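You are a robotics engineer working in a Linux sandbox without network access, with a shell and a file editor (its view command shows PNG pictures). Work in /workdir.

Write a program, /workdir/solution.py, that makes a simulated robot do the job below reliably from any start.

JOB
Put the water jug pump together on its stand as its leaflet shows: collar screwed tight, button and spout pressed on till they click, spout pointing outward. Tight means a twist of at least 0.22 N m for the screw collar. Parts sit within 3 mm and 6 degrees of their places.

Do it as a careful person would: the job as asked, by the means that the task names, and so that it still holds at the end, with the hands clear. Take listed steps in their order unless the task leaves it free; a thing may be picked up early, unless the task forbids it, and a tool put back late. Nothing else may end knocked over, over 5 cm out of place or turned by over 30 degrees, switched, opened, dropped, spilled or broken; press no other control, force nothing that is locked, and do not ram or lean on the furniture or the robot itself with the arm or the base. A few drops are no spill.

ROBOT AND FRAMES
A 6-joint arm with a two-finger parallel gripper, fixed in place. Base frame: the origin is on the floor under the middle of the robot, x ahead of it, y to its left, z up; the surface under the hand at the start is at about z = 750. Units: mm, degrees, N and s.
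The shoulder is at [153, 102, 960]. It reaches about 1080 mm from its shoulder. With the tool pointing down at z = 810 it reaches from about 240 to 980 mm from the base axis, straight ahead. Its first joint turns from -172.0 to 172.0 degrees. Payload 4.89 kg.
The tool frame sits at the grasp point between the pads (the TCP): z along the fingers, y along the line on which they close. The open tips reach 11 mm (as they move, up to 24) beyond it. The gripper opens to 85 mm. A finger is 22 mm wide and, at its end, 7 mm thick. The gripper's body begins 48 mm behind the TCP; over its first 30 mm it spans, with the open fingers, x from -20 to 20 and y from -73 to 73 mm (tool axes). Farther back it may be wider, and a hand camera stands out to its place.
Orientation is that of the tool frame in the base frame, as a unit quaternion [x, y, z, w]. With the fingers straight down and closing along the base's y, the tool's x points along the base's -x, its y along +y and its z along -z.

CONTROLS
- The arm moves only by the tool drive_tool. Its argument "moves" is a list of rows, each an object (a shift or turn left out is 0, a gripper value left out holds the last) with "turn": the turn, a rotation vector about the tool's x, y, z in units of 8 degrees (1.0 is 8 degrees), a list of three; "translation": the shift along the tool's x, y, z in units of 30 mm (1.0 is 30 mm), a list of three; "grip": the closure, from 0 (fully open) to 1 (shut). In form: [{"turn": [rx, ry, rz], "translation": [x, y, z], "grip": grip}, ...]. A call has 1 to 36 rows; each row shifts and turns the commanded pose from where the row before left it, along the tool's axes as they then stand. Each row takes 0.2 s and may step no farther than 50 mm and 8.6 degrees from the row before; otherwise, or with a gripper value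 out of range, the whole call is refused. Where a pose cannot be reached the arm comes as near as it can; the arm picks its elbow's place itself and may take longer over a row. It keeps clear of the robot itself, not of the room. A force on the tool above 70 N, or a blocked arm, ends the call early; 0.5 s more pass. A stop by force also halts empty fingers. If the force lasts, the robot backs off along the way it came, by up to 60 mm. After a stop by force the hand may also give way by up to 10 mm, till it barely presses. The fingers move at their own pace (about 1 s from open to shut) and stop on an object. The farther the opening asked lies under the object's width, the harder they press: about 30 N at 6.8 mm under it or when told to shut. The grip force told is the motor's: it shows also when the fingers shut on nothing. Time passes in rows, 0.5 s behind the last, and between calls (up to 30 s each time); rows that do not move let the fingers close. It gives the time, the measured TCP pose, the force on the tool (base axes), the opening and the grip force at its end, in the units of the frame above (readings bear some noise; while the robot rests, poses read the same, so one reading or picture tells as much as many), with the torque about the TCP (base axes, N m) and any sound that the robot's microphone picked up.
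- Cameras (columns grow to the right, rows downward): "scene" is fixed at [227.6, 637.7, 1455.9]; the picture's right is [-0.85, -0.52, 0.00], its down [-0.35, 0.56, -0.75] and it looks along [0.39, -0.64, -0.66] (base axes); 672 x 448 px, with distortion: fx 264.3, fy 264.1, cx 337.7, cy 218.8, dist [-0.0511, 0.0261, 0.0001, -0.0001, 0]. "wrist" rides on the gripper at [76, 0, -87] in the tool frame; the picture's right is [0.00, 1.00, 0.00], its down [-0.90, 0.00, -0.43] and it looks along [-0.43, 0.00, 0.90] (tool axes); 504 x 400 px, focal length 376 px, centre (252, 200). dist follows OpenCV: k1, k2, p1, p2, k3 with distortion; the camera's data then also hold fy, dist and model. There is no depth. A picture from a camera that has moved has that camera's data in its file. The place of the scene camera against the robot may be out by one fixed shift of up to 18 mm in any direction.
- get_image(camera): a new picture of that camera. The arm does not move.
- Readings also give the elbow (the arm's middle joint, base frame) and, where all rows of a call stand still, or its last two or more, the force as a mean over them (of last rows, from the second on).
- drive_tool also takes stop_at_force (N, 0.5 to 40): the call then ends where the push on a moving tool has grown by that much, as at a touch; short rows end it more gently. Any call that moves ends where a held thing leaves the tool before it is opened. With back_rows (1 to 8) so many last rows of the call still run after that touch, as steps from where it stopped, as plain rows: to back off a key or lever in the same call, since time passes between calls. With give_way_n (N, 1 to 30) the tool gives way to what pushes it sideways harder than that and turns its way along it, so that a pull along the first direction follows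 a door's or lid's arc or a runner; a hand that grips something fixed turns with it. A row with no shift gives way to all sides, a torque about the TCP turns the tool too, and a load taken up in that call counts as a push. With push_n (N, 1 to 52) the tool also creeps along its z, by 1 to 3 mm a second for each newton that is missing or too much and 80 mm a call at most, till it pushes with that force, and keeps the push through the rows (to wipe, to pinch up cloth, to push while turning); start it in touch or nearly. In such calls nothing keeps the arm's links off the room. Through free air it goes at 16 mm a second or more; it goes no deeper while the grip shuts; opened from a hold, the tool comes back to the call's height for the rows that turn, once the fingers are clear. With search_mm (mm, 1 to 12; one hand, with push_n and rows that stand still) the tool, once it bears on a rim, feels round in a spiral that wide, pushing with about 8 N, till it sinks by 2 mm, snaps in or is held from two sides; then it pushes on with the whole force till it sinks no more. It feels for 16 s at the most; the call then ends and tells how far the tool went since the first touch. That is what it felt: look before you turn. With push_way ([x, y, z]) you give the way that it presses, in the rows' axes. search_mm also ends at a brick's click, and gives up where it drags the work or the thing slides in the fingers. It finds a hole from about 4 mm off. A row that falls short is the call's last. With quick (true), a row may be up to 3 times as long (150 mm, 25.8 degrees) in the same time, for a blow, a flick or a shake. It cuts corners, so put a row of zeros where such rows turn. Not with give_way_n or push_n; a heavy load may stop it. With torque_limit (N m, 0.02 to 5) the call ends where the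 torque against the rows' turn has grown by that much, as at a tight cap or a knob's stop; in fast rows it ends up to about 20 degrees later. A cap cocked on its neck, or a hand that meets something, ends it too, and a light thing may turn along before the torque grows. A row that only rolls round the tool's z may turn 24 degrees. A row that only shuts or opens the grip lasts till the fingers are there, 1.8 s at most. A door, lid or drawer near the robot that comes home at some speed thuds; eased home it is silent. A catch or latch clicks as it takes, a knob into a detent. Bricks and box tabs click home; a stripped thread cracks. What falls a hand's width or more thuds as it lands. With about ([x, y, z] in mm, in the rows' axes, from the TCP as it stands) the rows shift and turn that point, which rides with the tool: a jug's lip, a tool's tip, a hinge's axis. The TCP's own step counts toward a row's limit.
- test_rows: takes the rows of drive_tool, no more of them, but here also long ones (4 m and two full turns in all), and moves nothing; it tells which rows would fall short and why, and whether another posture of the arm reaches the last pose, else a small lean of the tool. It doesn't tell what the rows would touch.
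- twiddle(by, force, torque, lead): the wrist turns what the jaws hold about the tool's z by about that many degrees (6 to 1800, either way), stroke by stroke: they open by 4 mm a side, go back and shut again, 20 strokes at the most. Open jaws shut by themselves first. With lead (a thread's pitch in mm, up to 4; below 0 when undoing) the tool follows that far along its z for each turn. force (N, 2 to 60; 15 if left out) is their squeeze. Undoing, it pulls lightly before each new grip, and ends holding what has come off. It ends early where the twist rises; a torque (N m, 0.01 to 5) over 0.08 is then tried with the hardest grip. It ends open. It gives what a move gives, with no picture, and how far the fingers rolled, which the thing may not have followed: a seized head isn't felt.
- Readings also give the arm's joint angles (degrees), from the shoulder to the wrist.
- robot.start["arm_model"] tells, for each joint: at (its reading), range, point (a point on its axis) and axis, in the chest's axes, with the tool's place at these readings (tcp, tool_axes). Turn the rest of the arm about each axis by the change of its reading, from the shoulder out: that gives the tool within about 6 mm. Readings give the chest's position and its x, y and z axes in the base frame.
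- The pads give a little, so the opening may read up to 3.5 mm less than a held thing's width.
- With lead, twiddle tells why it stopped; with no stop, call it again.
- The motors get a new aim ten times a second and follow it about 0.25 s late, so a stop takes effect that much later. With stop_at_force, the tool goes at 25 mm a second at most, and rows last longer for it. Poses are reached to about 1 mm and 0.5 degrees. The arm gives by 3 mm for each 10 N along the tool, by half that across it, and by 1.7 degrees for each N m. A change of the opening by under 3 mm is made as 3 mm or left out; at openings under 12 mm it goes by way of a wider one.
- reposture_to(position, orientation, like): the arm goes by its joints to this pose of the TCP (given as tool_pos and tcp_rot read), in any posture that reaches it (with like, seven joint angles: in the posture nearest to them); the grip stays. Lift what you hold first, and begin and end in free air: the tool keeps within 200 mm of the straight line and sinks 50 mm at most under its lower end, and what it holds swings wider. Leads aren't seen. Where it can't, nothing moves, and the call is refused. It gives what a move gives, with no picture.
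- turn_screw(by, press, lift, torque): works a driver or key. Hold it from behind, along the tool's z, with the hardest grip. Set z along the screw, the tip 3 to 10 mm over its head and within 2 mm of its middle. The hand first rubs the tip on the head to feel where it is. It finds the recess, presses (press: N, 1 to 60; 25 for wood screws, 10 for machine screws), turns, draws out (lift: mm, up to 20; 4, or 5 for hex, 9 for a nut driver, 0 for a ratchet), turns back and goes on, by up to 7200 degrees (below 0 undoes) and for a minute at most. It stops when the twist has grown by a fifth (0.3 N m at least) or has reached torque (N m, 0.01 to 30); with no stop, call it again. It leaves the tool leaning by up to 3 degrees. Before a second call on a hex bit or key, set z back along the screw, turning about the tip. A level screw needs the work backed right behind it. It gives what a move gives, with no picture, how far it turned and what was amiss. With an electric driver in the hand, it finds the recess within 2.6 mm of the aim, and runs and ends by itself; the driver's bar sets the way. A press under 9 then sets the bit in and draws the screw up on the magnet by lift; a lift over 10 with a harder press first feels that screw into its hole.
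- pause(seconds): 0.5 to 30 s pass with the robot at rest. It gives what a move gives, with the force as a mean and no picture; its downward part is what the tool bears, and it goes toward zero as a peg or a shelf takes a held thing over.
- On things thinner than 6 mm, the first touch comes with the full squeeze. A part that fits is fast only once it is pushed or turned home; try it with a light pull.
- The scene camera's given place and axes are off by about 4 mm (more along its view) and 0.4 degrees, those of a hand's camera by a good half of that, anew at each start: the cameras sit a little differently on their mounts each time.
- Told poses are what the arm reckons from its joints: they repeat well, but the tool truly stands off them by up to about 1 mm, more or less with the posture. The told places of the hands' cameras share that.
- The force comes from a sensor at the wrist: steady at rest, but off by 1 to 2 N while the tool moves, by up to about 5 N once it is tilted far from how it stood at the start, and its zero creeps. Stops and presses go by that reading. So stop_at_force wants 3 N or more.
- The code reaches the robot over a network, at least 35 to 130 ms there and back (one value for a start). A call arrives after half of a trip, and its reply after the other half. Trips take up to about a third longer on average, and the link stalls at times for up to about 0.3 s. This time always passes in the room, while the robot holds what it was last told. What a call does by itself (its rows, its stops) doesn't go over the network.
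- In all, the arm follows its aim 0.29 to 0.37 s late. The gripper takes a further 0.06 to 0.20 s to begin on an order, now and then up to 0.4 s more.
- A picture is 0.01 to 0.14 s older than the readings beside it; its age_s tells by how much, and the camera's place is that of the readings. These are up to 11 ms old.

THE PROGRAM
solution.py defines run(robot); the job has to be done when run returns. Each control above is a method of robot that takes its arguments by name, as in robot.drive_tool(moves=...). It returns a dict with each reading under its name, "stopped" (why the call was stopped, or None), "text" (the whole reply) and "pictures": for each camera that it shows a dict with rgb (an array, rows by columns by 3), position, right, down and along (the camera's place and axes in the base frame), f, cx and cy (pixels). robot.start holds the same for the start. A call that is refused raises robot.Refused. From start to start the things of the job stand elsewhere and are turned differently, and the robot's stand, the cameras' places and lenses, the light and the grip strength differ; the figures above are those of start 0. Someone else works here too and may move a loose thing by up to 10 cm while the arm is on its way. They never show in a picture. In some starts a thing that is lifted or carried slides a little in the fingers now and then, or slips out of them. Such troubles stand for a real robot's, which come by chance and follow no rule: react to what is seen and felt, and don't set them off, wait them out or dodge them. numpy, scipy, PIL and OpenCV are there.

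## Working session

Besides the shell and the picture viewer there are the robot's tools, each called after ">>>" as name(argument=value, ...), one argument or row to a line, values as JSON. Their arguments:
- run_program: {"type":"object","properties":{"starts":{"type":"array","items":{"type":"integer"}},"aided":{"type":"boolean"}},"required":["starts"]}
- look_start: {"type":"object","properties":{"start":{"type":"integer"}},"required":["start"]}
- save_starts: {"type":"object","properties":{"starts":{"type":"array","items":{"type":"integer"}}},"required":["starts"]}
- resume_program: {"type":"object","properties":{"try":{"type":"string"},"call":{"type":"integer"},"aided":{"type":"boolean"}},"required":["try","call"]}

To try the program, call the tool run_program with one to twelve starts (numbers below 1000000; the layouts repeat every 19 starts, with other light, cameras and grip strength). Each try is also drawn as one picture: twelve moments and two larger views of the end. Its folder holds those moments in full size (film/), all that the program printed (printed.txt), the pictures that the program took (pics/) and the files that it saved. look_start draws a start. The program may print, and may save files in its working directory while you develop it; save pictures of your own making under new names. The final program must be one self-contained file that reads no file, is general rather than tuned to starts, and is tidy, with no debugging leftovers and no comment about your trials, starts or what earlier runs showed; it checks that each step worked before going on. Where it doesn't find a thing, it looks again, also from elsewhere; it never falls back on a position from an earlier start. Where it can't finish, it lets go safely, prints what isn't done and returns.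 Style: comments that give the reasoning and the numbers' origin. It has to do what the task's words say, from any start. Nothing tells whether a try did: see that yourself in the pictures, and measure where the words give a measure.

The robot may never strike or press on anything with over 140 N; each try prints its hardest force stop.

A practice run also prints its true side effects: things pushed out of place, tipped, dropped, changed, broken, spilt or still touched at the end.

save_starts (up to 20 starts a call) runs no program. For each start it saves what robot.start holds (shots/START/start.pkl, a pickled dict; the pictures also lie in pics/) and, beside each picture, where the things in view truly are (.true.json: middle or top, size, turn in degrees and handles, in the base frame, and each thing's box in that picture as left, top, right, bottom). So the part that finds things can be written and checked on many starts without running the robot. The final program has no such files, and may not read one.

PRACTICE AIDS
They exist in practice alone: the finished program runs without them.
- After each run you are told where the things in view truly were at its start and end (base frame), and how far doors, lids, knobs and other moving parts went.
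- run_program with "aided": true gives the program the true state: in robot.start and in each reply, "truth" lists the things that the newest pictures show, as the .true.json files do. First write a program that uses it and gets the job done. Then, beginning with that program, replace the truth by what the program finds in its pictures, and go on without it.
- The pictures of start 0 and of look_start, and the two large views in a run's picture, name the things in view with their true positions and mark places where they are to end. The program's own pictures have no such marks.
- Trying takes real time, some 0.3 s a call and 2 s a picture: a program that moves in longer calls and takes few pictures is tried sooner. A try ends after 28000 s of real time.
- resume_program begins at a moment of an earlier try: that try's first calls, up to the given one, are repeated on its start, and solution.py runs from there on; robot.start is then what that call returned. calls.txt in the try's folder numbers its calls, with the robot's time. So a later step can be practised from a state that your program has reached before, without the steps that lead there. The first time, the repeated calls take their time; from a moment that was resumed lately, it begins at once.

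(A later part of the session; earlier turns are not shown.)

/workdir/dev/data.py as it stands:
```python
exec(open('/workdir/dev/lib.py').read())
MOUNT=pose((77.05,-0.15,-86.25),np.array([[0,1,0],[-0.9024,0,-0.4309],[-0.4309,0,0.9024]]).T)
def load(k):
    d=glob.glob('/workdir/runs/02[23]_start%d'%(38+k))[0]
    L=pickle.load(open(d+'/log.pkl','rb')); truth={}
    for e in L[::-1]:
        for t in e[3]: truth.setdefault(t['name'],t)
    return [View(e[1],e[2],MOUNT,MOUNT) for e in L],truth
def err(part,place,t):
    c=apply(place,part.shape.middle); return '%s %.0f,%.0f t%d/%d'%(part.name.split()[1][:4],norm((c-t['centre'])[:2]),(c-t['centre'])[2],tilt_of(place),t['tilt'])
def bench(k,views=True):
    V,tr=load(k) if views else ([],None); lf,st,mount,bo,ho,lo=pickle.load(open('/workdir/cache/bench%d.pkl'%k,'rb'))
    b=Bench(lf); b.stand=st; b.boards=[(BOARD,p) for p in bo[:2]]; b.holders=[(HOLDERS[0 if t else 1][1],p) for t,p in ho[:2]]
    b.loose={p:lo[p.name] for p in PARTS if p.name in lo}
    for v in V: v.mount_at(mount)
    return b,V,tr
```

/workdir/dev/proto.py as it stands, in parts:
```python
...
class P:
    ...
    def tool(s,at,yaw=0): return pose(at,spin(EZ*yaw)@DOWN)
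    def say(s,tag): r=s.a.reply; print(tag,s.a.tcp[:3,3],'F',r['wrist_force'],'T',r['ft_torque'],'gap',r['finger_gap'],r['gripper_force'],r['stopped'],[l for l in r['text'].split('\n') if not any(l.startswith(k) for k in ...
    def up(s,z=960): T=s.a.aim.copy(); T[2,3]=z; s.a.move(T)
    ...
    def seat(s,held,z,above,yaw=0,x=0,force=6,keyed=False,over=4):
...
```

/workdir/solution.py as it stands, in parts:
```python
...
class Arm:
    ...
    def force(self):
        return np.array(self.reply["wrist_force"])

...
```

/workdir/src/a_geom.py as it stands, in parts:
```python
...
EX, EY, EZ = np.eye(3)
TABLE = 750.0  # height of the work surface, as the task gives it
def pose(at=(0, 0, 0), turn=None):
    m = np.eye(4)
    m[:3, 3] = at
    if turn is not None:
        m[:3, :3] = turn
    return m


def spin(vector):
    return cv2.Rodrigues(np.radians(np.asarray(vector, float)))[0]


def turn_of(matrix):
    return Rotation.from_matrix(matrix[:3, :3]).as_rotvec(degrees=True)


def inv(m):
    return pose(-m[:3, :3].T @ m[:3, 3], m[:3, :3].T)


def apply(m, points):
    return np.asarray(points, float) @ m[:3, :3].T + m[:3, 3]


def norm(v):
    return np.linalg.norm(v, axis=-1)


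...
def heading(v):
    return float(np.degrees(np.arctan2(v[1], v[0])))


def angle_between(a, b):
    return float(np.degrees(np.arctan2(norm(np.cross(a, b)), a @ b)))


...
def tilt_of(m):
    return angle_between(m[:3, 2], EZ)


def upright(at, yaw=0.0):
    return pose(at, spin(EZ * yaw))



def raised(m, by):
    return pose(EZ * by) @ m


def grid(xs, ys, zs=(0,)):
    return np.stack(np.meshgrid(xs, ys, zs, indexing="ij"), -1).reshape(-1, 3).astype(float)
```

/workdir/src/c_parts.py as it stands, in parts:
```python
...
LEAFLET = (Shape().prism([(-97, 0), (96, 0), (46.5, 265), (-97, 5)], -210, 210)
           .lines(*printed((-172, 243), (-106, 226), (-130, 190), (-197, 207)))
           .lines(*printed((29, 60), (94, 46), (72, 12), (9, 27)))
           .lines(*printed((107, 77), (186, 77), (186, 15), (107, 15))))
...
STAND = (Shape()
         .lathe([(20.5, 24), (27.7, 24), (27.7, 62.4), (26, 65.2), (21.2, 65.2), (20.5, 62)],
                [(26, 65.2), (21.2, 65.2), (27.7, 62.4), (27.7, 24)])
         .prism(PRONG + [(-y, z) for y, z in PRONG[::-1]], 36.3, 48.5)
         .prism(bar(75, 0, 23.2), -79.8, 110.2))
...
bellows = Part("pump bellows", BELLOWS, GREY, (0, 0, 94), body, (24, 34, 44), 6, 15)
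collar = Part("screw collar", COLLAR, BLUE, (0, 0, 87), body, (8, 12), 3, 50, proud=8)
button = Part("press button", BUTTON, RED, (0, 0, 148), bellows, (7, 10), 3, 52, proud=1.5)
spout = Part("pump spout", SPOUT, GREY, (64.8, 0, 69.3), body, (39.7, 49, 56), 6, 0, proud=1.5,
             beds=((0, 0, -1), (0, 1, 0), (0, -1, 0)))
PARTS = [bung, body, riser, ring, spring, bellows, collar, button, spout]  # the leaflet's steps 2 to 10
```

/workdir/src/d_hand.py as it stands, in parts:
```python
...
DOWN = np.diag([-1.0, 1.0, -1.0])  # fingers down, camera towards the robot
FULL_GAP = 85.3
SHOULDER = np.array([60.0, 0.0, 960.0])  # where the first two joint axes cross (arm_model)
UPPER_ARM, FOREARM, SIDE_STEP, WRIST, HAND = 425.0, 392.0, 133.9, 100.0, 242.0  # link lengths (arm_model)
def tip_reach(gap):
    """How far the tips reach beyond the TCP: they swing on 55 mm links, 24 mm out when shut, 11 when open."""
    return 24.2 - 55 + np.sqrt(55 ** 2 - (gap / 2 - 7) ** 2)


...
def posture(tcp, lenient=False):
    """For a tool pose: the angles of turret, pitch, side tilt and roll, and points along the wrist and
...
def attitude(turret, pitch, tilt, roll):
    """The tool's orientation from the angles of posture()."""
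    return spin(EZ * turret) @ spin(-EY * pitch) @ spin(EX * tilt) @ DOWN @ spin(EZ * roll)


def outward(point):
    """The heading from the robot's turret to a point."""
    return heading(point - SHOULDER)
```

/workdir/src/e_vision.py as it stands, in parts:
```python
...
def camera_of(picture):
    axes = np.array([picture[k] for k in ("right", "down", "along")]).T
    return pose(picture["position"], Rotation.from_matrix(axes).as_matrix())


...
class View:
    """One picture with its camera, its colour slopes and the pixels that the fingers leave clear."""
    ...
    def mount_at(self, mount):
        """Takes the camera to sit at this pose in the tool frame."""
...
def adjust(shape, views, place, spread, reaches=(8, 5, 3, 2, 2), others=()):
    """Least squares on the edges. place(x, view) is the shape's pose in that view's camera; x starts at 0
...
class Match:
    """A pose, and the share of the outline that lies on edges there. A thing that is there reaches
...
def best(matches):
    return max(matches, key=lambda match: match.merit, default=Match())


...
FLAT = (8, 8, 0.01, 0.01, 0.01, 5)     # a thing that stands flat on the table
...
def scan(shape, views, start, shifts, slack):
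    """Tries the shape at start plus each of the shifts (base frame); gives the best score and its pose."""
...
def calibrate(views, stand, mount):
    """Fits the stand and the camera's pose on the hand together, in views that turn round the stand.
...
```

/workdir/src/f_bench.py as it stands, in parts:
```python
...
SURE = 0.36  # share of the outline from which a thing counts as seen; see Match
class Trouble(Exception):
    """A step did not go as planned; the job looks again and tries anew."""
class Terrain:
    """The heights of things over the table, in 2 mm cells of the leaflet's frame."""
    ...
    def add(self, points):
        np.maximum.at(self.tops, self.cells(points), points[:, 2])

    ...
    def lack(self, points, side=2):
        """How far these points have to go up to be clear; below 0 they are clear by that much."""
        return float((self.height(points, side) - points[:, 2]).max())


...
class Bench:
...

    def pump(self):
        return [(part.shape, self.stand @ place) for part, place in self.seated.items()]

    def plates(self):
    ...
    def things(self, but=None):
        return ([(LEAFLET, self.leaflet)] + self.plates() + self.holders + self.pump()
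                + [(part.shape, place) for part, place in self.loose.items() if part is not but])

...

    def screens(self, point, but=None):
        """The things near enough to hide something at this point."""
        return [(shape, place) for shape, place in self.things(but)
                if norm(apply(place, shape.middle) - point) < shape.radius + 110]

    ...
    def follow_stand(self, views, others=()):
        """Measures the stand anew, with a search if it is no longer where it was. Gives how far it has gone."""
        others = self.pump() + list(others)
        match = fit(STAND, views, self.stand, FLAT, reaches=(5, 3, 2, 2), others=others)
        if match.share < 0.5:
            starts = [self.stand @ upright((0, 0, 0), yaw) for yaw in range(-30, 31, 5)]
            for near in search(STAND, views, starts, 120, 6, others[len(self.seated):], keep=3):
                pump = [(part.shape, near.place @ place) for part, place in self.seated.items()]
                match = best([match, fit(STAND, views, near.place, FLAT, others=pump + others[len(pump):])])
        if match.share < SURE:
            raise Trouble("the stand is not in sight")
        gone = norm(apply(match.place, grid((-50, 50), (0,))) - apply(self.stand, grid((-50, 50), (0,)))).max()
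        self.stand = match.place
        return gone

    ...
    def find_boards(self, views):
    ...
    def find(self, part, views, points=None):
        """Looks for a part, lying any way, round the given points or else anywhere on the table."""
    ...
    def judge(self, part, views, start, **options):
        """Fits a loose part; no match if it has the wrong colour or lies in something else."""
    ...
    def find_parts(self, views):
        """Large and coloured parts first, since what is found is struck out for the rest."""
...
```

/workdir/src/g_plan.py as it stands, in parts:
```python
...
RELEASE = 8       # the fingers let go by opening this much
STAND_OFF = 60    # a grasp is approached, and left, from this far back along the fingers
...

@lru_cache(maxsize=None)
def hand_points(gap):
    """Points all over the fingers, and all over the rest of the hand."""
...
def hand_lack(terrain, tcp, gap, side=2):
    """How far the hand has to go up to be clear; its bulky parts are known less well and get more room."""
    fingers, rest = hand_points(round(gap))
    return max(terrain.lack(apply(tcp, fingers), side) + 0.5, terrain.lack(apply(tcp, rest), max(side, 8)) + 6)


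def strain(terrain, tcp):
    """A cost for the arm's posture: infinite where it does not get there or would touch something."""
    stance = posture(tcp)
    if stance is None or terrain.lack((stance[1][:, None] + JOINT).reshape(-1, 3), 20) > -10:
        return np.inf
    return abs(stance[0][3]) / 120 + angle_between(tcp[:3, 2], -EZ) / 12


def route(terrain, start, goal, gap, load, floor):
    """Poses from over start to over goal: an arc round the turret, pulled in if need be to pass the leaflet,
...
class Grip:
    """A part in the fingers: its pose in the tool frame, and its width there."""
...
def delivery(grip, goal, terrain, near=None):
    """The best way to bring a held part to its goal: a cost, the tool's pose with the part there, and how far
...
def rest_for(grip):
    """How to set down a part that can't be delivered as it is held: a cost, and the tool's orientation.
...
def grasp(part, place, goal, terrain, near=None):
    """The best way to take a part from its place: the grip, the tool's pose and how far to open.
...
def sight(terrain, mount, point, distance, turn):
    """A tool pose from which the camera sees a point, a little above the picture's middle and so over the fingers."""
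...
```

```bash
cd /workdir && sed -i 's/(64.8, 0, 69.3)/(64.8, 0, 70.3)/' src/c_parts.py && python3 - <<'E'
p='/workdir/src/f_bench.py'; s=open(p).read()
s=s.replace('''    def pump(self):
        return [(part.shape, self.stand @ place) for part, place in self.seated.items()]
''','''    def pump(self, but=None):
        return [(part.shape, self.stand @ place) for part, place in self.seated.items() if part is not but]
''').replace("self.holders + self.pump()\n","self.holders + self.pump(but)\n")
s=s.replace('''    def screens(self''','''    def crest(self):
        """The height of the pump's top, as far as it is built."""
        return max(apply(place, shape.skin)[:, 2].max() for shape, place in self.pump() + [(STAND, self.stand)])

    def screens(self''')
open(p,'w').write(s)
E
cat > src/h_arm.py <<'E'


# ---------------------------------------------------------------------------
# The arm.
# ---------------------------------------------------------------------------
def between(a, b, share):
    return pose(a[:3, 3] + share * (b[:3, 3] - a[:3, 3]), a[:3, :3] @ spin(share * turn_of(inv(a) @ b)))


def alike(a, b, shift, turn):
    return norm((a - b)[:3, 3]) < shift and norm(turn_of(inv(a) @ b)) < turn


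class Arm:
    def __init__(self, robot):
        self.robot, self.reply = robot, robot.start
        self.aim = self.tcp  # rows count from the commanded pose, so it is tracked here
        self.told_mount = self.mount = inv(self.tcp) @ camera_of(robot.start["pictures"]["wrist"])

    @property
    def tcp(self):
        return pose(self.reply["tool_pos"], Rotation.from_quat(self.reply["tcp_rot"]).as_matrix())

    @property
    def gap(self):
        return self.reply["finger_gap"]

    @property
    def torque(self):
        """About the vertical; above 0 the hand meets resistance to a turn that tightens."""
        return self.reply["ft_torque"][2]

    @property
    def clicked(self):
        return any(line.startswith("heard") and ("snap" in line or "click" in line) for line in self.reply["text"].splitlines())

    def look(self):
        return View(self.robot.get_image(camera="wrist")["pictures"]["wrist"], self.gap, self.told_mount, self.mount)

    def drive(self, rows, **options):
        """Runs the rows; tells whether they ran to their end and the tool got there."""
        self.reply = self.robot.drive_tool(moves=rows, **options)
        for row in rows:
            self.aim = self.aim @ pose(np.multiply(row.get("translation", [0, 0, 0]), 30),
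                                       spin(np.multiply(row.get("turn", [0, 0, 0]), 8)))
        arrived = not self.reply["stopped"] and ("push_n" in options or alike(self.aim, self.tcp, 6, 3))
        # Landings scatter by 0.3 mm, so the tracked pose is only eased towards them, unless it is plainly off.
        self.aim = between(self.aim, self.tcp, 0.25) if arrived and alike(self.aim, self.tcp, 1.5, 0.7) else self.tcp
        return arrived

    def move(self, *path, step=45.0, **options):
        """Goes through the poses in straight lines, by at most step mm and 8 degrees a row."""
        rows, last = [], self.aim
        for start, goal in zip((self.aim, *path), path):
            count = int(max(norm((goal - start)[:3, 3]) / step, norm(turn_of(inv(start) @ goal)) / 8.2)) + 1
            for now in (between(start, goal, (i + 1) / count) for i in range(count)):
                change, last = inv(last) @ now, now
                rows.append({"translation": (change[:3, 3] / 30).tolist(), "turn": (turn_of(change) / 8).tolist()})
        return all(self.drive(rows[i:i + 36], **options) for i in range(0, len(rows), 36))

    def roll(self, angle, count, **options):
        return self.drive([{"turn": [0, 0, angle / count / 8]}] * count, **options)

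    def open_to(self, gap):
        self.drive([{"grip": float(np.clip(1 - gap / FULL_GAP, 0, 1))}])
E
cat > src/i_job.py <<'E'


# ---------------------------------------------------------------------------
# The job.
# ---------------------------------------------------------------------------
TIGHT = 0.42  # N m; about twice what is asked, as the reading scatters by 0.05


class Job:
    def __init__(self, robot):
        self.arm = Arm(robot)
        self.bench = None
        self.grip = None  # what is in the fingers
        self.last_seen = {}  # for a part that has gone astray, a point to look at first

    # ----- getting about -----

    def check_grip(self):
        reply = self.arm.reply
        if self.grip and ("left the tool" in str(reply["stopped"]) or reply["gripper_force"] < 4
                          or self.arm.gap < self.grip.width - 6):
            part, self.grip = self.grip.part, None
            self.last_seen[part] = np.array([*self.arm.tcp[:2, 3], TABLE + 30])
            raise Trouble(f"the {part.name} slipped out of the fingers")

    def go(self, *path, **options):
        """A move that should meet nothing."""
        arrived = self.arm.move(*path, **{"step": 30 if self.grip else 45, **options})
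        self.check_grip()
        if not arrived:
            raise Trouble(f"a move ended early ({self.arm.reply['stopped'] or 'out of reach'})")

    def feel(self, goal, force):
        """Goes slowly till it touches or is there; gives the distance that was left."""
        self.arm.move(goal, step=3, stop_at_force=force)
        self.check_grip()
        return norm((goal - self.arm.tcp)[:3, 3])

    def travel(self, goal):
        """Up, across and down. A part is carried low, in case it slips; the empty hand clears every loose
        part. The pump is given a wide berth, since someone may shift the stand by 10 cm."""
        arm, bench = self.arm, self.bench
        terrain = bench.terrain()
        if bench.stand is not None:
            disc = grid(*[np.arange(-110, 111, 2)] * 2)
            terrain.add(disc[norm(disc) <= 110] + [*bench.stand[:2, 3], bench.crest() - 8])
        all_known = self.grip and len(bench.loose) + len(bench.seated) + 1 >= len(PARTS)
        path = route(terrain, arm.aim, goal, arm.gap, self.grip.points if self.grip else np.zeros((0, 3)),
                     TABLE + (30 if all_known else 115))
        for leg in (path[:1], path[1:], [goal]):
            if not alike(arm.aim, leg[-1], 1, 1):
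                self.go(*leg)

    def look_at(self, point, distance, turn=0):
        self.travel(sight(self.bench.terrain(), self.arm.mount, point, distance, turn))
        if not self.grip and self.arm.gap < FULL_GAP - 4:
            self.arm.open_to(FULL_GAP)
        return self.arm.look()

    def look_round(self, point, distance=190):
        """Two views of a point, 80 degrees apart; the one nearer to the hand's present turn first."""
        first = 40 if posture(self.arm.aim, lenient=True)[0][3] < 0 else -40
        return [self.look_at(point, distance, turn) for turn in (first, -first)]

    # ----- finding things -----

    def find_leaflet(self):
        """Looks round from high up until the leaflet shows, and then straight at it to make sure."""
        arm = self.arm
        bearing = outward(arm.aim[:3, 3])
        open_air = Terrain(upright(spin(EZ * bearing) @ [1100, 0, TABLE], bearing - 90), [])

        def glance(ahead, towards):
            wrist = SHOULDER + spin(EZ * bearing) @ [ahead, 0, 290]
            tcp = pose(wrist, spin(EZ * towards) @ spin(-EY * 43) @ DOWN) @ pose(EZ * HAND)
            self.go(*route(open_air, arm.aim, tcp, arm.gap, np.zeros((0, 3)), TABLE))
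            return arm.look()

        for ahead, aside in [(ahead, aside) for ahead in (400, 470) for aside in (0, 45, -45, 90, -90)]:
            with suppress(Trouble):
                view = glance(ahead, bearing + aside)
                match = find_leaflet(view)
                if match.share > 0.3:
                    second = glance(ahead, heading((match.place - view.camera)[:3, 3]) + 5)
                    match = fit(LEAFLET, [view, second], best([match, find_leaflet(second)]).place, FLAT)
                    if match.share > SURE:
                        return match.place
        raise Trouble("the leaflet is not in sight")

    def survey(self, pattern=0):
        """Two rows of views over the table; each pattern looks from other places."""
        shift, turn = ((0, 0), (60, 35), (-60, -35))[pattern % 3]
        points = [(x + shift, -375 - abs(shift), 0) for x in range(-400, 401, 200)]
        points += [(x - shift, -150, 0) for x in range(380, -381, -190)]
        views = []
        for point in apply(self.bench.leaflet, points):
            try:
                views.append(self.look_at(point, 390, turn))
            except Trouble:
                self.check_grip()
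        return views

    def explore(self):
        """Finds everything on the table, and where the camera truly sits on the hand."""
        arm = self.arm
        bench = self.bench = self.bench or Bench(self.find_leaflet())
        views = self.survey()
        bench.stand = bench.find_stand(views).place
        for _ in range(4):
            close = [self.look_at(bench.stand[:3, 3] + 50 * EZ, 300)]
            bench.stand = bench.find_stand(close).place
            close += [self.look_at(bench.stand[:3, 3] + 50 * EZ, 190, turn) for turn in (-65, 0, 65)]
            share, stand, mount = calibrate(close, bench.stand, arm.told_mount)
            if share > 0.6:  # four views that agree reach 0.7 or more
                break
        else:
            raise Trouble("the stand is not in sight")
        bench.stand, arm.mount = stand, mount
        for view in views:
            view.mount_at(mount)
        bench.leaflet = fit(LEAFLET, views, bench.leaflet, FLAT).place
        bench.find_boards(views)
        bench.find_parts(views)

    def find_stand(self, views, others=()):
        """Keeps track of the stand: in these views, else from higher up, else in a survey. Gives how far it has gone."""
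        bench = self.bench
        with suppress(Trouble):
            return bench.follow_stand(views, others)
        view = self.look_at(bench.stand[:3, 3] + 60 * EZ, 350)
        try:
            bench.follow_stand([view], self.load(view))
        except Trouble:
            match = bench.find_stand(self.survey())
            if match.share < SURE:
                raise
            bench.stand = match.place
        return np.inf

    def locate(self, part):
        """Finds a loose part and gives two close views of it. If it is not where it was, it is
        looked for from higher up, and then all over the table."""
        bench = self.bench
        for attempt in range(5):
            if part in bench.loose:
                middle = self.last_seen[part] = apply(bench.loose[part], part.shape.middle)
                views = self.look_round(middle)
                match = best([bench.judge(part, views, bench.loose.pop(part)), bench.find(part, views, [middle])])
                if match.share > SURE:
                    bench.loose[part] = match.place
                    del self.last_seen[part]
                    return views
            views = self.look_round(self.last_seen.pop(part), 340) if part in self.last_seen else self.survey(attempt)
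            match = bench.find(part, views)
            if match.share > 0.24:  # worth a closer look
                bench.loose[part] = match.place
        raise Trouble(f"the {part.name} is not in sight")

    # ----- taking, bringing and letting go -----

    def load(self, view):
        return [(self.grip.part.shape, view.tool @ self.grip.held)] if self.grip else []

    def pick(self, part):
        arm, bench = self.arm, self.bench
        views = self.locate(part)
        terrain, goal = bench.terrain(part), bench.goal(part)
        grip, tcp, opening = grasp(part, bench.loose[part], goal, terrain)
        for _ in range(3):
            arm.open_to(opening)
            self.travel(tcp @ pose(-EZ * STAND_OFF))
            view = arm.look()
            alone = bench.judge(part, [view], bench.loose[part], spread=(1, 1, 1, 2, 2, 2), reaches=(4, 2, 2))
            together = bench.judge(part, views + [view], bench.loose[part])
            if min(alone.share, together.share) < 0.8 * SURE:
                raise Trouble(f"the {part.name} is no longer where it was")
            bench.loose[part], planned = together.place, (tcp, opening)
            grip, tcp, opening = grasp(part, together.place, goal, terrain, near=arm.aim)
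            if alike(tcp, planned[0], 10, 17):
                break
        if abs(opening - planned[1]) > 3:
            arm.open_to(opening)
        self.go(tcp @ pose(-EZ * (STAND_OFF - 10)))
        if self.feel(tcp, 4) > 3:
            self.go(arm.aim @ pose(-EZ * STAND_OFF), step=15)
            raise Trouble(f"the fingers met something on their way to the {part.name}")
        arm.open_to(grip.width - 8)  # the full squeeze
        if abs(arm.gap - grip.width) > 4 or arm.reply["gripper_force"] < 8:
            arm.open_to(opening)
            self.go(arm.aim @ pose(-EZ * STAND_OFF), step=15)
            raise Trouble(f"the fingers did not close on the {part.name}")
        del bench.loose[part]
        self.grip = Grip(part, grip.held, arm.gap)
        self.go(raised(arm.aim, 22), step=6)

    def release(self):
        """Lets go and backs off along the fingers; gives the part's place."""
        arm, grip = self.arm, self.grip
        place, self.grip = arm.tcp @ grip.held, None
        self.bench.loose[grip.part] = place
        arm.open_to(grip.width + RELEASE)
        self.go(arm.aim @ pose(-EZ * STAND_OFF), step=12)
        return place

    def set_down(self):
        """Puts what is held on a free patch of the table, the way that best allows a new grasp."""
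        arm, bench, grip = self.arm, self.bench, self.grip
        terrain, turn = bench.terrain(), (rest_for(grip) or (0, arm.aim[:3, :3]))[1]
        spots = apply(bench.leaflet, grid(range(-420, 421, 20), range(-440, -139, 20)))
        # Free for 100 mm all round is best; and it should be near, and at a middling reach.
        cost = sum(100.0 * (terrain.height(spots, side) > TABLE + 0.1) for side in (40, 40, 40, 40, 70, 100))
        cost += 0.2 * norm((spots - arm.aim[:3, 3])[:, :2]) + np.maximum(np.abs(norm((spots - SHOULDER)[:, :2]) - 580) - 120, 0)
        for spot in spots[np.argsort(cost)[:40]]:
            ways = []
            for yaw in range(0, 360, 15):
                tcp = pose((0, 0, 0), spin(EZ * yaw) @ turn)
                tcp[:3, 3] = spot - apply(tcp @ grip.held, grip.part.shape.middle)
                tcp = raised(tcp, max(terrain.lack(apply(tcp, grip.points)), hand_lack(terrain, tcp, grip.width + RELEASE)))
                ways.append((tcp[2, 3] + max(strain(terrain, raised(tcp, up)) for up in (0, 100)), tcp))
            height, tcp = min(ways, key=lambda way: way[0])
            if height < np.inf and apply(tcp, grip.points)[:, 2].min() < TABLE + 15:
                self.travel(raised(tcp, 25))
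                self.feel(raised(tcp, -1), 4)
                self.release()
                return
        raise Trouble(f"no place to set the {grip.part.name} down")

    def line_up(self, part, high):
        """Brings the held part over its goal, either above the whole pump or just above where it enters, and measures
        there how it sits in the fingers and where the stand is. Tells whether it is in line; None if it can't be."""
        def plan():
            terrain = bench.terrain()
            way = delivery(self.grip, bench.goal(part), terrain, arm.aim)
            if way:
                points = apply(way[1], self.grip.points)
                entry = max(terrain.lack(points, 4), way[2]) + 6
                return raised(way[1], max(entry, bench.crest() + 14 - points[:, 2].min()) if high else entry)

        arm, bench = self.arm, self.bench
        above = plan()
        if above is None:
            return None
        if high:
            self.travel(above)
        elif self.feel(above, 4) > 2:
            return False
        view = arm.look()
        self.grip.held = in_fingers(self.grip, view, bench.screens(above[:3, 3]))
        if self.find_stand([view], self.load(view)) > 3:
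            return False
        again = plan()
        return None if again is None else alike(above, again, 4, 4)

    def insert(self, part):
        """Lowers the held part onto its goal; tells whether it could."""
        arm, bench = self.arm, self.bench
        for _ in range(7):
            ready = self.line_up(part, high=True) and self.line_up(part, high=False)
            if ready is None:
                return False
            if ready:
                _, tcp, lift = delivery(self.grip, bench.goal(part), bench.terrain(), arm.aim)
                self.go(raised(tcp, arm.aim[2, 3] - tcp[2, 3]))
                self.feel(raised(tcp, lift + 1 if lift > 1 else -3), 5)
                if arm.tcp[2, 3] - tcp[2, 3] < lift + 3.5:
                    return True
            self.go(raised(arm.aim, 10), step=5)
        return False

    # ----- checking and driving home -----

    def inspect(self, part):
        """Looks at a part that has been put on. Gives how far it stands above its seat, or None if it is not in line."""
        bench = self.bench
        bench.loose.pop(part, None)
        bench.seated.setdefault(part, inv(bench.stand) @ bench.goal(part))
        for _ in range(3):
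            views = self.look_round(apply(bench.stand @ part.seat, part.shape.middle))
            if self.find_stand(views) < 3:
                break
        start = bench.stand @ bench.seated[part]
        match = best(bench.judge(part, views, raised(start, up), spread=(3, 3, 3, 4, 4, 4)) for up in (0, 4, 8, 13, -4, -8))
        place = inv(bench.stand) @ match.place if match.share > SURE else None
        if place is None or tilt_of(place) > 5 or norm((apply(place, part.shape.middle) - apply(part.seat, part.shape.middle))[:2]) > 4:
            del bench.seated[part]
            bench.loose[part] = start if place is None else match.place
            return None
        bench.seated[part] = place
        for host in {body, bellows} & set(bench.seated) - {part}:
            match = fit(host.shape, views, bench.stand @ bench.seated[host], (1, 1, 0.5, 0.5, 0.5, 2), reaches=(4, 2, 2), others=bench.pump(host))
            if match.share > SURE:
                bench.seated[host] = inv(bench.stand) @ match.place
        return place[2, 3] - part.seat[2, 3]

    def reach_over(self, tcp, gap):
        """Goes with the empty hand to a pose given in the stand's frame, checking on the way that the stand has stayed."""
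        arm, bench = self.arm, self.bench
        for _ in range(4):
            goal = bench.stand @ tcp
            self.travel(raised(goal, max(bench.crest() + 14 + tip_reach(0) - goal[2, 3], 14)))
            if self.find_stand([arm.look()]) < 3:
                arm.open_to(gap)
                return bench.stand @ tcp
        raise Trouble("the stand does not stay")

    def over(self, part, height, roll):
        """A pose in the stand's frame with the fingers pointing down the axis of a seated part."""
        point = self.bench.stand @ [*apply(self.bench.seated[part], part.shape.middle * EZ)[:2], height, 1]
        turret = posture(pose(point[:3], DOWN), lenient=True)[0][0]
        return inv(self.bench.stand) @ pose(point[:3], attitude(turret, 0, 0, roll))

    def press(self, part, forces):
        """Pushes on a seated part with the finger tips, harder each time, until it clicks."""
        arm = self.arm
        skin = part.shape.skin
        top = skin[skin[:, 2] > skin[:, 2].max() - 0.3]
        gap = 2 * norm(top[:, :2]).min()
        gap += 2 * bool(gap)  # clear of what passes through its bore
        height = self.bench.seated[part][2, 3] + top[0, 2] + tip_reach(gap)
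        tcp = self.reach_over(self.over(part, height, 0), gap)
        self.go(raised(tcp, 10))
        self.feel(raised(tcp, part.seat[2, 3] - self.bench.seated[part][2, 3] - 3), 4)
        clicked = self.push(forces)
        self.go(raised(arm.aim, 30), step=10)
        return clicked

    def push(self, forces):
        for force in forces:
            if self.arm.clicked:
                break
            self.arm.drive([{}] * 6, push_n=force)
        return self.arm.clicked

    def screw(self):
        """Turns the collar down in half turns, following its thread with a light push, and then tightens it
        in small steps. The tips stay 9 mm above the collar's seat, so that the palm clears the bellows."""
        arm, bench = self.arm, self.bench
        start = self.reach_over(self.over(collar, collar.seat[2, 3] + 9 + tip_reach(58), -100), 72)
        if self.feel(start, 5) > 3:
            self.go(raised(arm.aim, 80), step=15)
            raise Trouble("the fingers met something on their way to the collar")
        twist = 0
        for _ in range(10):  # the thread has two and a half turns
            idle = arm.torque
            arm.open_to(50)
            if not 55 < arm.gap < 62:
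                break
            if not arm.roll(180, 30, push_n=4, torque_limit=0.15):
                for _ in range(15):
                    arm.roll(2, 1)
                    twist = arm.torque - idle
                    if twist > TIGHT:
                        break
            if twist > TIGHT:
                # The body has 2.5 degrees of play each way in the fork; turning back by that and by
                # what the arm has given (1.7 degrees for each N m) leaves the outlet in the middle.
                arm.roll(-2.5 - 1.7 * twist, 2)
                break
            arm.open_to(72)
            back = -posture(arm.aim, lenient=True)[0][3] - 100
            self.go(raised(arm.aim, start[2, 3] - arm.aim[2, 3]))
            arm.roll(back, int(abs(back) / 20) + 1)
            self.go(start)
        arm.open_to(72)
        self.go(raised(arm.aim, 80), step=15)
        return twist > TIGHT

    def fit(self, part):
        """One try at a step of the leaflet, from whatever state the last one left; tells whether it is done."""
        bench = self.bench
        home = False
        if part not in bench.seated:
            if not self.grip:
                self.pick(part)
            if not self.insert(part):
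                self.set_down()
                return False
            if part is spout and tilt_of(self.arm.aim @ pose(turn=DOWN)) < 15:
                home = self.push((12, 20, 28, 36, 44, 52))
            self.release()
        high = self.inspect(part)
        if high is None:
            return False
        if part is collar:
            home = self.screw()
        elif part is button:
            home = self.press(button, (15, 25, 35, 44, 52))
        elif part is spout:
            if not home:
                bench.loose[part] = bench.stand @ bench.seated.pop(part)
            return home
        elif high > 2.2:
            self.press(part, (10,))
            return False
        else:
            return True
        high = self.inspect(part)
        return home and high is not None and abs(high) < 2.2

    def retry(self, step, tries):
        for _ in range(tries):
            try:
                if step() is not False:
                    return True
            except (Trouble, self.arm.robot.Refused) as trouble:
                print("Trying again:", trouble)
        return False

    def leave(self):
        """Puts down what is still held and takes the hand well away from the pump."""
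        if self.grip:
            self.retry(self.set_down, 2)
        if self.bench and self.bench.stand is not None:
            self.retry(lambda: self.travel(sight(self.bench.terrain(), self.arm.mount, self.bench.stand[:3, 3], 480, 0)), 2)


def run(robot):
    job, left = Job(robot), list(PARTS)
    if job.retry(job.explore, 3):
        while left and job.retry(lambda: job.fit(left[0]), 10):
            left.pop(0)
    job.leave()
    print("Not done: " + ", ".join(part.name for part in left) if left else "The pump is together.")
E
python3 - <<'E'
p='/workdir/src/a_geom.py'; s=open(p).read()
s="from contextlib import suppress\n"+s
open(p,'w').write(s)
p='/workdir/src/g_plan.py'; s=open(p).read()
s=s.replace('''@lru_cache(maxsize=None)
def grips(part):''','''def in_fingers(grip, view):
    """The pose in the tool frame that the view shows a held part to have. The pads keep it in their middle plane,
    but it may have slid along them or swung between them."""
    shape, pinch = grip.part.shape, pose(EZ * (tip_reach(grip.width) - 6))

    def fitted(start):
        def nudged(x):
            return pinch @ pose(x[:3], spin(x[3:])) @ inv(pinch) @ start
        x, share, count = adjust(shape, [view], lambda x, _: inv(view.camera) @ view.tool @ nudged(x),
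                                 (2, 0.4, 2, 0.7, 4, 1.5), reaches=(6, 4, 2, 2))
        return Match(nudged(x), share, count)

    slides = grid(np.arange(-14, 15, 1.5), (0,), np.arange(-12, 28, 1.5)) @ view.tool[:3, :3].T
    finds = sorted((scan(shape, [view], view.tool @ pinch @ pose(turn=spin(EY * angle)) @ inv(pinch) @ grip.held, slides, 2)
                    for angle in range(-48, 49, 6)), key=lambda find: -find[0])
    same, other = fitted(grip.held), best(fitted(inv(view.tool) @ place) for _, place in finds[:4])
    if other.share > 0.3 and other.merit > 1.15 * same.merit:
        return other.place
    return same.place if same.share > 0.25 else grip.held


@lru_cache(maxsize=None)
def grips(part):''')
open(p,'w').write(s)
p='/workdir/src/i_job.py'; s=open(p).read()
s=s.replace("in_fingers(self.grip, view, bench.screens(above[:3, 3]))","in_fingers(self.grip, view)")
open(p,'w').write(s)
E
cat > dev/t_plan.py <<'E'
exec(open('/workdir/dev/data.py').read())
for p in PARTS:
    t=time.time(); G=grips(p); print(p.name,len(G),'%.1fs'%(time.time()-t),sorted({(round(g.width),int(round(angle_between(g.held[:3,2],-EZ)))) for g in G}))
for k in eval(sys.argv[1]):
    b,_,_=bench(k,False); out=[]; t0=time.time()
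    for p in PARTS:
        if p in b.loose:
            try:
                T=b.terrain(p); g,tcp,op=grasp(p,b.loose[p],b.goal(p),T); del b.loose[p]
                d=delivery(g,b.goal(p),T)
                A=sight(T,MOUNT,apply(tcp@g.held,p.shape.middle),190,40); B=sight(T,MOUNT,apply(tcp@g.held,p.shape.middle),190,-40)
                route(T,A,B,85,np.zeros((0,3)),865); route(T,B,tcp@pose(-EZ*60),op,np.zeros((0,3)),865)
                if d: r=route(T,raised(tcp,22),raised(d[1],70),g.width,g.points,780)
                out.append('%s c%.0f s%d o%d r%d l%s'%(p.name.split()[1][:3],g.cost,angle_between(g.held[:3,2],-EZ),op-g.width,posture(tcp)[0][3],'%.0f'%d[2] if d else 'REGRASP'))
            except Trouble as e: out.append('%s FAIL %s'%(p.name,e))
        b.loose.pop(p,None); b.seated[p]=p.seat
    print(k,' | '.join(out),'%.0fs'%(time.time()-t0),flush=True)
E
OMP_NUM_THREADS=1 python3 dev/t_plan.py "range(19)"
```

```text
neck bung 34 0.0s [(54, 0), (54, 10), (54, 20), (54, 30), (54, 45), (54, 60), (54, 90), (54, 120), (54, 135)]
pump body 774 1.5s [(50, 0), (50, 10), (50, 20), (50, 30), (50, 45), (50, 60), (50, 90), (64, 0), (64, 10), (64, 20), (64, 30), (64, 45), (64, 60), (64, 90), (64, 120), (64, 135)]
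riser tube 35 0.0s [(12, 0), (12, 10), (12, 20), (12, 30), (12, 45), (12, 60), (12, 90)]
valve ring 34 0.0s [(22, 0), (22, 10), (22, 20), (22, 30), (22, 45), (22, 60), (22, 90), (22, 120), (22, 135)]
pump spring 51 0.0s [(27, 0), (27, 10), (27, 20), (27, 30), (27, 45), (27, 60), (27, 90), (27, 120), (27, 135)]
pump bellows 41 0.0s [(40, 0), (40, 10), (40, 20), (40, 30), (40, 45), (40, 60), (40, 90), (40, 120)]
screw collar 34 0.0s [(58, 0), (58, 10), (58, 20), (58, 30), (58, 45), (58, 60), (58, 90), (58, 120), (58, 135)]
press button 34 0.0s [(49, 0), (49, 10), (49, 20), (49, 30), (49, 45), (49, 60), (49, 90), (49, 120), (49, 135)]
pump spout 120 0.2s [(10, 0), (10, 10), (10, 20), (10, 30), (10, 45), (10, 60), (10, 90), (11, 30), (11, 45), (11, 60), (11, 90), (12, 60)]
0 bun c0 s0 o19 r-33 l4 | bod c0 s0 o20 r27 l0 | tub c0 s0 o20 r-37 l10 | rin c0 s0 o20 r0 l13 | spr c0 s0 o20 r-1 l0 | bel c0 s0 o20 r3 l0 | col c0 s0 o19 r-37 l0 | but c0 s0 o20 r-1 l0 | spo c0 s0 o20 r47 l0 2s
1 bun c0 s0 o19 r-1 l4 | bod c0 s0 o19 r-140 l0 | tub c0 s0 o20 r0 l16 | rin c0 s0 o20 r0 l13 | spr c1 s10 o20 r6 l0 | bel c0 s0 o20 r-3 l0 | col c0 s0 o19 r51 l0 | but c0 s0 o20 r6 l0 | spo c0 s0 o20 r65 l0 2s
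2 bun c0 s0 o19 r-1 l4 | bod c0 s0 o20 r57 l0 | tub c2 s0 o20 r5 l8 | rin c0 s0 o20 r19 l13 | spr c0 s0 o20 r4 l0 | bel c0 s0 o20 r4 l0 | col c0 s0 o19 r2 l0 | but c0 s0 o20 r5 l0 | spo c0 s0 o20 r50 l0 2s
3 bun c0 s0 o19 r35 l4 | bod c0 s0 o19 r-47 l0 | tub c0 s0 o20 r5 l16 | rin c0 s0 o20 r3 l13 | spr c0 s0 o20 r-2 l0 | bel c0 s0 o20 r-3 l0 | col c0 s0 o19 r78 l0 | but c0 s0 o20 r-5 l0 | spo c0 s0 o20 r63 l0 2s
4 bun c0 s0 o19 r3 l4 | bod c0 s0 o19 r-5 l0 | tub c2 s0 o20 r2 l8 | rin c1 s20 o20 r53 l14 | spr c0 s0 o20 r-1 l0 | bel c0 s0 o20 r0 l0 | col c0 s0 o19 r5 l0 | but c0 s0 o20 r3 l0 | spo c0 s0 o20 r46 l0 2s
5 bun c0 s0 o19 r5 l4 | bod c0 s0 o19 r64 l0 | tub c2 s0 o20 r0 l8 | rin c0 s0 o20 r5 l13 | spr c0 s0 o20 r6 l0 | bel c0 s0 o20 r2 l0 | col c0 s0 o19 r-1 l0 | but c0 s0 o20 r5 l0 | spo c0 s0 o20 r62 l0 2s
6 bun c0 s0 o19 r-10 l4 | bod c0 s0 o19 r-29 l0 | tub c3 s20 o20 r7 l5 | rin c0 s0 o20 r4 l13 | spr c1 s20 o20 r7 l0 | bel c0 s0 o20 r-25 l0 | col c0 s0 o19 r2 l0 | but c0 s0 o20 r0 l0 | spo c0 s0 o20 r64 l0 2s
7 bun c0 s0 o19 r0 l4 | bod c0 s0 o19 r45 l0 | tub c0 s0 o20 r5 l16 | rin c0 s0 o20 r3 l13 | spr c0 s0 o20 r-25 l0 | bel c0 s0 o20 r4 l0 | col c0 s0 o19 r-16 l0 | but c0 s0 o20 r1 l0 | spo c1 s10 o20 r43 l0 2s
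8 bun c0 s0 o19 r-4 l4 | bod c0 s0 o20 r-90 l0 | tub c2 s0 o20 r3 l8 | rin c0 s0 o20 r1 l13 | spr c0 s0 o20 r-2 l0 | bel c0 s0 o20 r2 l0 | col c0 s0 o19 r-1 l0 | but c0 s0 o20 r-12 l0 | spo c0 s0 o20 r56 l0 2s
9 bun c1 s20 o19 r7 l5 | bod c0 s0 o19 r7 l0 | tub c0 s0 o20 r1 l16 | rin c2 s29 o20 r8 l14 | spr c0 s0 o20 r0 l0 | bel c6 s90 o20 r-20 lREGRASP | col c0 s0 o19 r0 l0 | but c0 s0 o20 r3 l0 | spo c0 s0 o20 r60 l0 2s
10 bun c1 s10 o19 r7 l4 | bod c0 s0 o20 r-25 l0 | tub c2 s29 o20 r-7 l11 | rin c0 s0 o20 r-84 l13 | spr c0 s0 o20 r4 l0 | bel c0 s0 o20 r0 l0 | col c0 s0 o19 r-32 l0 | but c0 s0 o20 r44 l0 | spo c0 s0 o20 r63 l0 2s
11 bun c0 s0 o19 r3 l4 | bod c0 s0 o19 r11 l0 | tub c2 s0 o20 r0 l8 | rin c0 s0 o20 r4 l13 | spr c0 s0 o20 r-42 l0 | bel c0 s0 o20 r2 l0 | col c0 s0 o19 r-42 l0 | but c0 s0 o20 r3 l0 | spo c0 s0 o20 r57 l0 2s
12 bun c0 s0 o19 r-64 l4 | bod c0 s0 o19 r11 l0 | tub c2 s0 o20 r3 l9 | rin c0 s0 o20 r18 l13 | spr c0 s0 o20 r-3 l0 | bel c0 s0 o20 r1 l0 | col c0 s0 o19 r-2 l0 | but c0 s0 o20 r1 l0 | spo c0 s0 o20 r56 l0 2s
13 bun c0 s0 o19 r37 l2 | bod c0 s0 o20 r-9 l0 | tub c0 s0 o20 r4 l16 | rin c0 s0 o20 r-3 l13 | spr c0 s0 o20 r5 l0 | bel c0 s0 o20 r3 l0 | col c0 s0 o19 r0 l0 | but c0 s0 o20 r-1 l0 | spo c0 s0 o20 r60 l0 2s
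14 bun c0 s0 o19 r5 l4 | bod c0 s0 o20 r-98 l0 | tub c0 s0 o20 r-1 l16 | rin c0 s0 o20 r35 l13 | spr c0 s0 o20 r-1 l0 | bel c0 s0 o20 r0 l0 | col c0 s0 o19 r-4 l0 | but c0 s0 o20 r-4 l0 | spo c0 s0 o20 r61 l0 2s
15 bun c1 s10 o19 r6 l4 | bod c0 s0 o20 r23 l0 | tub c2 s0 o20 r6 l8 | rin c0 s0 o20 r5 l13 | spr c0 s0 o20 r4 l0 | bel c0 s0 o20 r1 l0 | col c0 s0 o19 r20 l0 | but c0 s0 o20 r1 l0 | spo c0 s0 o20 r68 l0 2s
16 bun c0 s0 o19 r-4 l4 | bod c0 s0 o19 r-111 l0 | tub c0 s0 o20 r2 l16 | rin c0 s0 o20 r3 l13 | spr c0 s0 o20 r3 l0 | bel c0 s0 o20 r5 l0 | col c0 s0 o19 r-53 l0 | but c0 s0 o20 r18 l0 | spo c0 s0 o20 r51 l0 2s
17 bun c0 s0 o19 r4 l4 | bod c0 s0 o19 r100 l0 | tub c0 s0 o20 r5 l16 | rin c0 s0 o20 r4 l13 | spr c0 s0 o20 r7 l0 | bel c0 s0 o20 r4 l0 | col c0 s0 o19 r70 l0 | but c0 s0 o20 r2 l0 | spo c0 s0 o20 r57 l0 2s
18 bun c0 s0 o19 r5 l4 | bod c0 s0 o20 r-7 l0 | tub c0 s0 o20 r-4 l16 | rin c0 s0 o20 r3 l13 | spr c0 s0 o20 r3 l0 | col c0 s0 o19 r-13 l0 | but c0 s0 o20 r0 l0 | spo c0 s0 o20 r63 l0 2s
```

```bash
cd /workdir && cat > dev/trace.py <<'E'


# ===== development wrapper =====
import time as _time, pickle as _pickle, traceback as _tb
np.set_printoptions(precision=1,suppress=True,linewidth=200)
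_S={'pic':0,'call':0,'truth':{},'depth':0,'t0':_time.process_time()}
def _p(*a): print('%4d %3d %4.0f'%(_S['call'],_S['pic'],_time.process_time()-_S['t0']),'  '*_S['depth']+' '.join(str(x) for x in a),flush=True)
def _d(T): return '%s t%.1f y%.0f'%(T[:3,3],tilt_of(T),heading(T[:3,0]))
def _e(part,place):
    t=_S['truth'].get(part.name)
    return '' if t is None else 'ERR %s tilt %.0f/%d'%(apply(place,part.shape.middle)-t['centre'],tilt_of(place),t['tilt'])
def _wrap(cls,name,after=None,enter=False):
    f=getattr(cls,name)
    def g(self,*a,**k):
        tag=name+' '+' '.join(x.name if isinstance(x,Part) else str(x) for x in list(a)+list(k.values()) if isinstance(x,(Part,bool,int,float,tuple)))
        if enter: _p('>',tag); _S['depth']+=1
        try: r=f(self,*a,**k)
        except Exception as e:
            _S['depth']-=enter; _p('!',tag,repr(e)); raise
        _S['depth']-=enter
        if after: 
            s=after(self,r,*a,**k)
            if s is not None: _p(tag,s)
        return r
    setattr(cls,name,g)
def _drive(self,r,rows,**k):
    _S['call']+=1; R=self.reply; heard=[l for l in R['text'].split('\n') if l.startswith('heard') or 'out of reach' in l]
    if not r or heard or 'push_n' in k or (len(rows)==1 and 'turn' in rows[0] and 'translation' not in rows[0]):
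        return '%s tcp %s F %s T %s gap %s/%s %s %s'%(r,self.tcp[:3,3],R['wrist_force'],R['ft_torque'],R['finger_gap'],R['gripper_force'],(R['stopped'] or '')[:60],heard)
_wrap(Arm,'drive',_drive)
def _look(self):
    r=self.robot.get_image(camera='wrist'); _S['pic']+=1; _S['call']+=1
    _S['truth'].update({t['name']:t for t in r.get('truth',[])})
    return View(r['pictures']['wrist'],self.gap,self.told_mount,self.mount)
Arm.look=_look
_wrap(Job,'find_leaflet',lambda s,r:_d(r))
_wrap(Job,'explore',lambda s,r:'stand %s mount %s boards %d '%(_d(s.bench.stand),(s.arm.mount-s.arm.told_mount)[:3,3],len(s.bench.boards))+'missing %s'%[p.name for p in PARTS if p not in s.bench.loose],True)
_wrap(Job,'survey',lambda s,r,*a:len(r))
_wrap(Job,'fit',lambda s,r,p:r,True)
_wrap(Job,'locate',lambda s,r,p:_d(s.bench.loose[p])+' '+_e(p,s.bench.loose[p]))
_wrap(Job,'pick',lambda s,r,p:'gap %.1f force %.0f slant %.0f pose %s'%(s.arm.gap,s.arm.reply['gripper_force'],angle_between(s.grip.held[:3,2],-EZ),posture(s.arm.aim,True)[0].round()))
_wrap(Job,'line_up',lambda s,r,p,high:r if not r else None)
_wrap(Job,'insert',lambda s,r,p:'%s at %s'%(r,_d(inv(s.bench.stand)@s.arm.tcp@s.grip.held)))
_wrap(Job,'inspect',lambda s,r,p:'%s %s'%(None if r is None else round(r,1),_d(s.bench.seated[p])+' '+_e(p,s.bench.stand@s.bench.seated[p]) if p in s.bench.seated else 'loose '+_d(inv(s.bench.stand)@s.bench.loose[p])+_e(p,s.bench.loose[p])))
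_wrap(Job,'set_down',lambda s,r:'',True); _wrap(Job,'press',lambda s,r,*a:r,True); _wrap(Job,'screw',lambda s,r:r,True)
_wrap(Bench,'follow_stand',lambda s,r,*a:'gone %.1f'%r if r>1 else None)
_wrap(Bench,'find',lambda s,r,p,*a:'%.2f %s'%(r.share,_d(r.place) if r.count else '') if r.share<0.45 else None)
_in=in_fingers
def in_fingers(grip,view):
    r=_in(grip,view); m=grip.part.shape.middle
    _p('in_fingers',apply(r,m)-apply(grip.held,m),turn_of(r@inv(grip.held)),'%.2f'%fit(grip.part.shape,[view],view.tool@r,(.1,)*6,reaches=(2,)).share,_e(grip.part,view.tool@r)); return r
_run=run
def run(robot):
    try: _run(robot)
    except Exception: _tb.print_exc(file=__import__('sys').stdout); raise
    _p('end')
E
cat > dev/build.sh <<'E'
#!/bin/bash
cd /workdir
if [ "$1" = final ]; then cat src/[a-z]_*.py > solution.py; else cat src/[a-z]_*.py dev/trace.py > solution.py; fi
python3 -m py_compile solution.py && wc -l solution.py
E
chmod +x dev/build.sh; dev/build.sh
```

```text
1597 solution.py
```

>>> run_program(
  starts=[14],
  aided=true,
)

```text
start 14: the program ran to its end; ended at 1281 s after 903 calls; force stops 0; side effects: none; picture: runs/028_start14/film.png
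truly, at the start (base frame, mm): pump stand middle [652.0, 84.0, 790.0], turned -96.0 degrees; neck bung middle [683.0, 525.0, 758.0], turned 90.0 degrees; pump body middle [568.0, 265.0, 786.0], turned 96.0 degrees; riser tube middle [438.0, 277.0, 784.0], turned 75.0 degrees; valve ring middle [780.0, 328.0, 757.0], turned 76.0 degrees; pump spring middle [497.0, 161.0, 782.0], turned -57.0 degrees; pump bellows middle [531.0, -226.0, 790.0], turned -80.0 degrees; screw collar middle [419.0, -186.0, 760.0], turned 152.0 degrees; press button middle [458.0, -87.0, 759.0], turned -167.0 degrees; pump spout middle [670.0, -199.0, 808.0], turned -90.0 degrees; pump parts board middle [615.0, 315.0, 770.0], turned -90.0 degrees
truly, at the end (base frame, mm): pump stand middle [652.0, 84.0, 790.0], turned -96.0 degrees; neck bung middle [655.0, 99.0, 815.0], turned 106.0 degrees; pump body middle [441.0, 104.0, 778.0], turned -149.0 degrees; pump bellows middle [459.0, 114.0, 833.0], turned -103.0 degrees; screw collar middle [458.0, 115.0, 804.0], turned -56.0 degrees; press button middle [458.0, -87.0, 759.0], turned -167.0 degrees; pump spout middle [670.0, -199.0, 808.0], turned -90.0 degrees; pump leaflet middle [876.0, 86.0, 883.0], turned -91.0 degrees; pump parts board middle [615.0, 315.0, 770.0], turned -90.0 degrees; spout board middle [615.0, -165.0, 764.0], turned -90.0 degrees
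uch  []
 869 195   81   in_fingers [ 0.   0.  -0.5] [ 0.  -0.1 -0. ] 0.66 ERR [ 0.5 -1.1 -1. ] tilt 0/4
 871 196   81   in_fingers [-0.1 -0.1  0.1] [-0. -0.  0.] 0.64 ERR [ 0.  -0.6 -0.9] tilt 0/4
 873 196   81   drive 5 False tcp [649.2  98.1 890.1] F [0.4, -1.7, 2.0] T [0.22, 0.36, 0.15] gap 58.0/31.6 stopped in row 12: the force on the tool changed by as much  []
 877 197   81   in_fingers [-0.2  0.1 -0.4] [ 0.  -0.1 -0.1] 0.67 ERR [-0.  -0.1 -0.7] tilt 0/4
 879 198   82   in_fingers [-0.1 -0.1  0. ] [-0.  -0.1 -0. ] 0.68 ERR [-0.2 -0.4 -0.7] tilt 0/4
 881 198   82   drive 5 False tcp [649.9  98.7 889.8] F [1.3, -1.7, 2.3] T [0.21, 0.34, 0.13] gap 58.0/31.7 stopped in row 12: the force on the tool changed by as much  []
 885 199   82   in_fingers [-0.   0.1 -0.2] [ 0.  -0.1  0.1] 0.71 ERR [-0.5 -0.4 -0.8] tilt 0/4
 887 200   82   in_fingers [-0.  0.  0.] [ 0.  -0.   0.1] 0.71 ERR [-0.  -0.7 -1.2] tilt 0/4
 889 200   82   drive 5 False tcp [650.3  98.3 890. ] F [1.0, -1.3, 3.0] T [0.21, 0.37, 0.09] gap 58.0/31.8 stopped in row 12: the force on the tool changed by as much  []
 890 200   82   insert screw collar False at [  0.1   2.2 128. ] t0.4 y81
 890 200   82   > set_down 
 893 200   83     drive  False tcp [452.7 118.1 816.1] F [-4.9, 1.1, 18.2] T [0.02, 0.0, 0.02] gap 58.0/32.1  []
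 893 200   83   ! set_down  Trouble('a move ended early (out of reach)')
 893 200   83 ! fit screw collar Trouble('a move ended early (out of reach)')
Trying again: a move ended early (out of reach)
 893 200   83 > fit screw collar
 894 200   83   drive  False tcp [454.4 116.3 823.1] F [0.0, -0.6, 0.0] T [0.13, 0.11, 0.01] gap 58.0/32.1  []
 894 200   83   ! line_up screw collar True Trouble('a move ended early (out of reach)')
 894 200   83   ! insert screw collar Trouble('a move ended early (out of reach)')
 894 200   83 ! fit screw collar Trouble('a move ended early (out of reach)')
Trying again: a move ended early (out of reach)
 894 200   83 > set_down 
 896 200   83   drive  False tcp [454.2 118.2 815.7] F [-0.4, -2.6, 18.9] T [0.04, -0.21, -0.05] gap 58.0/31.7  []
 896 200   83 ! set_down  Trouble('a move ended early (out of reach)')
Trying again: a move ended early (out of reach)
 896 200   83 > set_down 
 898 200   84   drive 4 False tcp [455.1 117.6 811.9] F [0.8, -1.4, 3.1] T [0.16, 0.02, 0.05] gap 58.0/32.0 stopped in row 2: the force on the tool changed by as much a []
 900 200   84 set_down  
Not done: screw collar, press button, pump spout
 903 200   84 end
```

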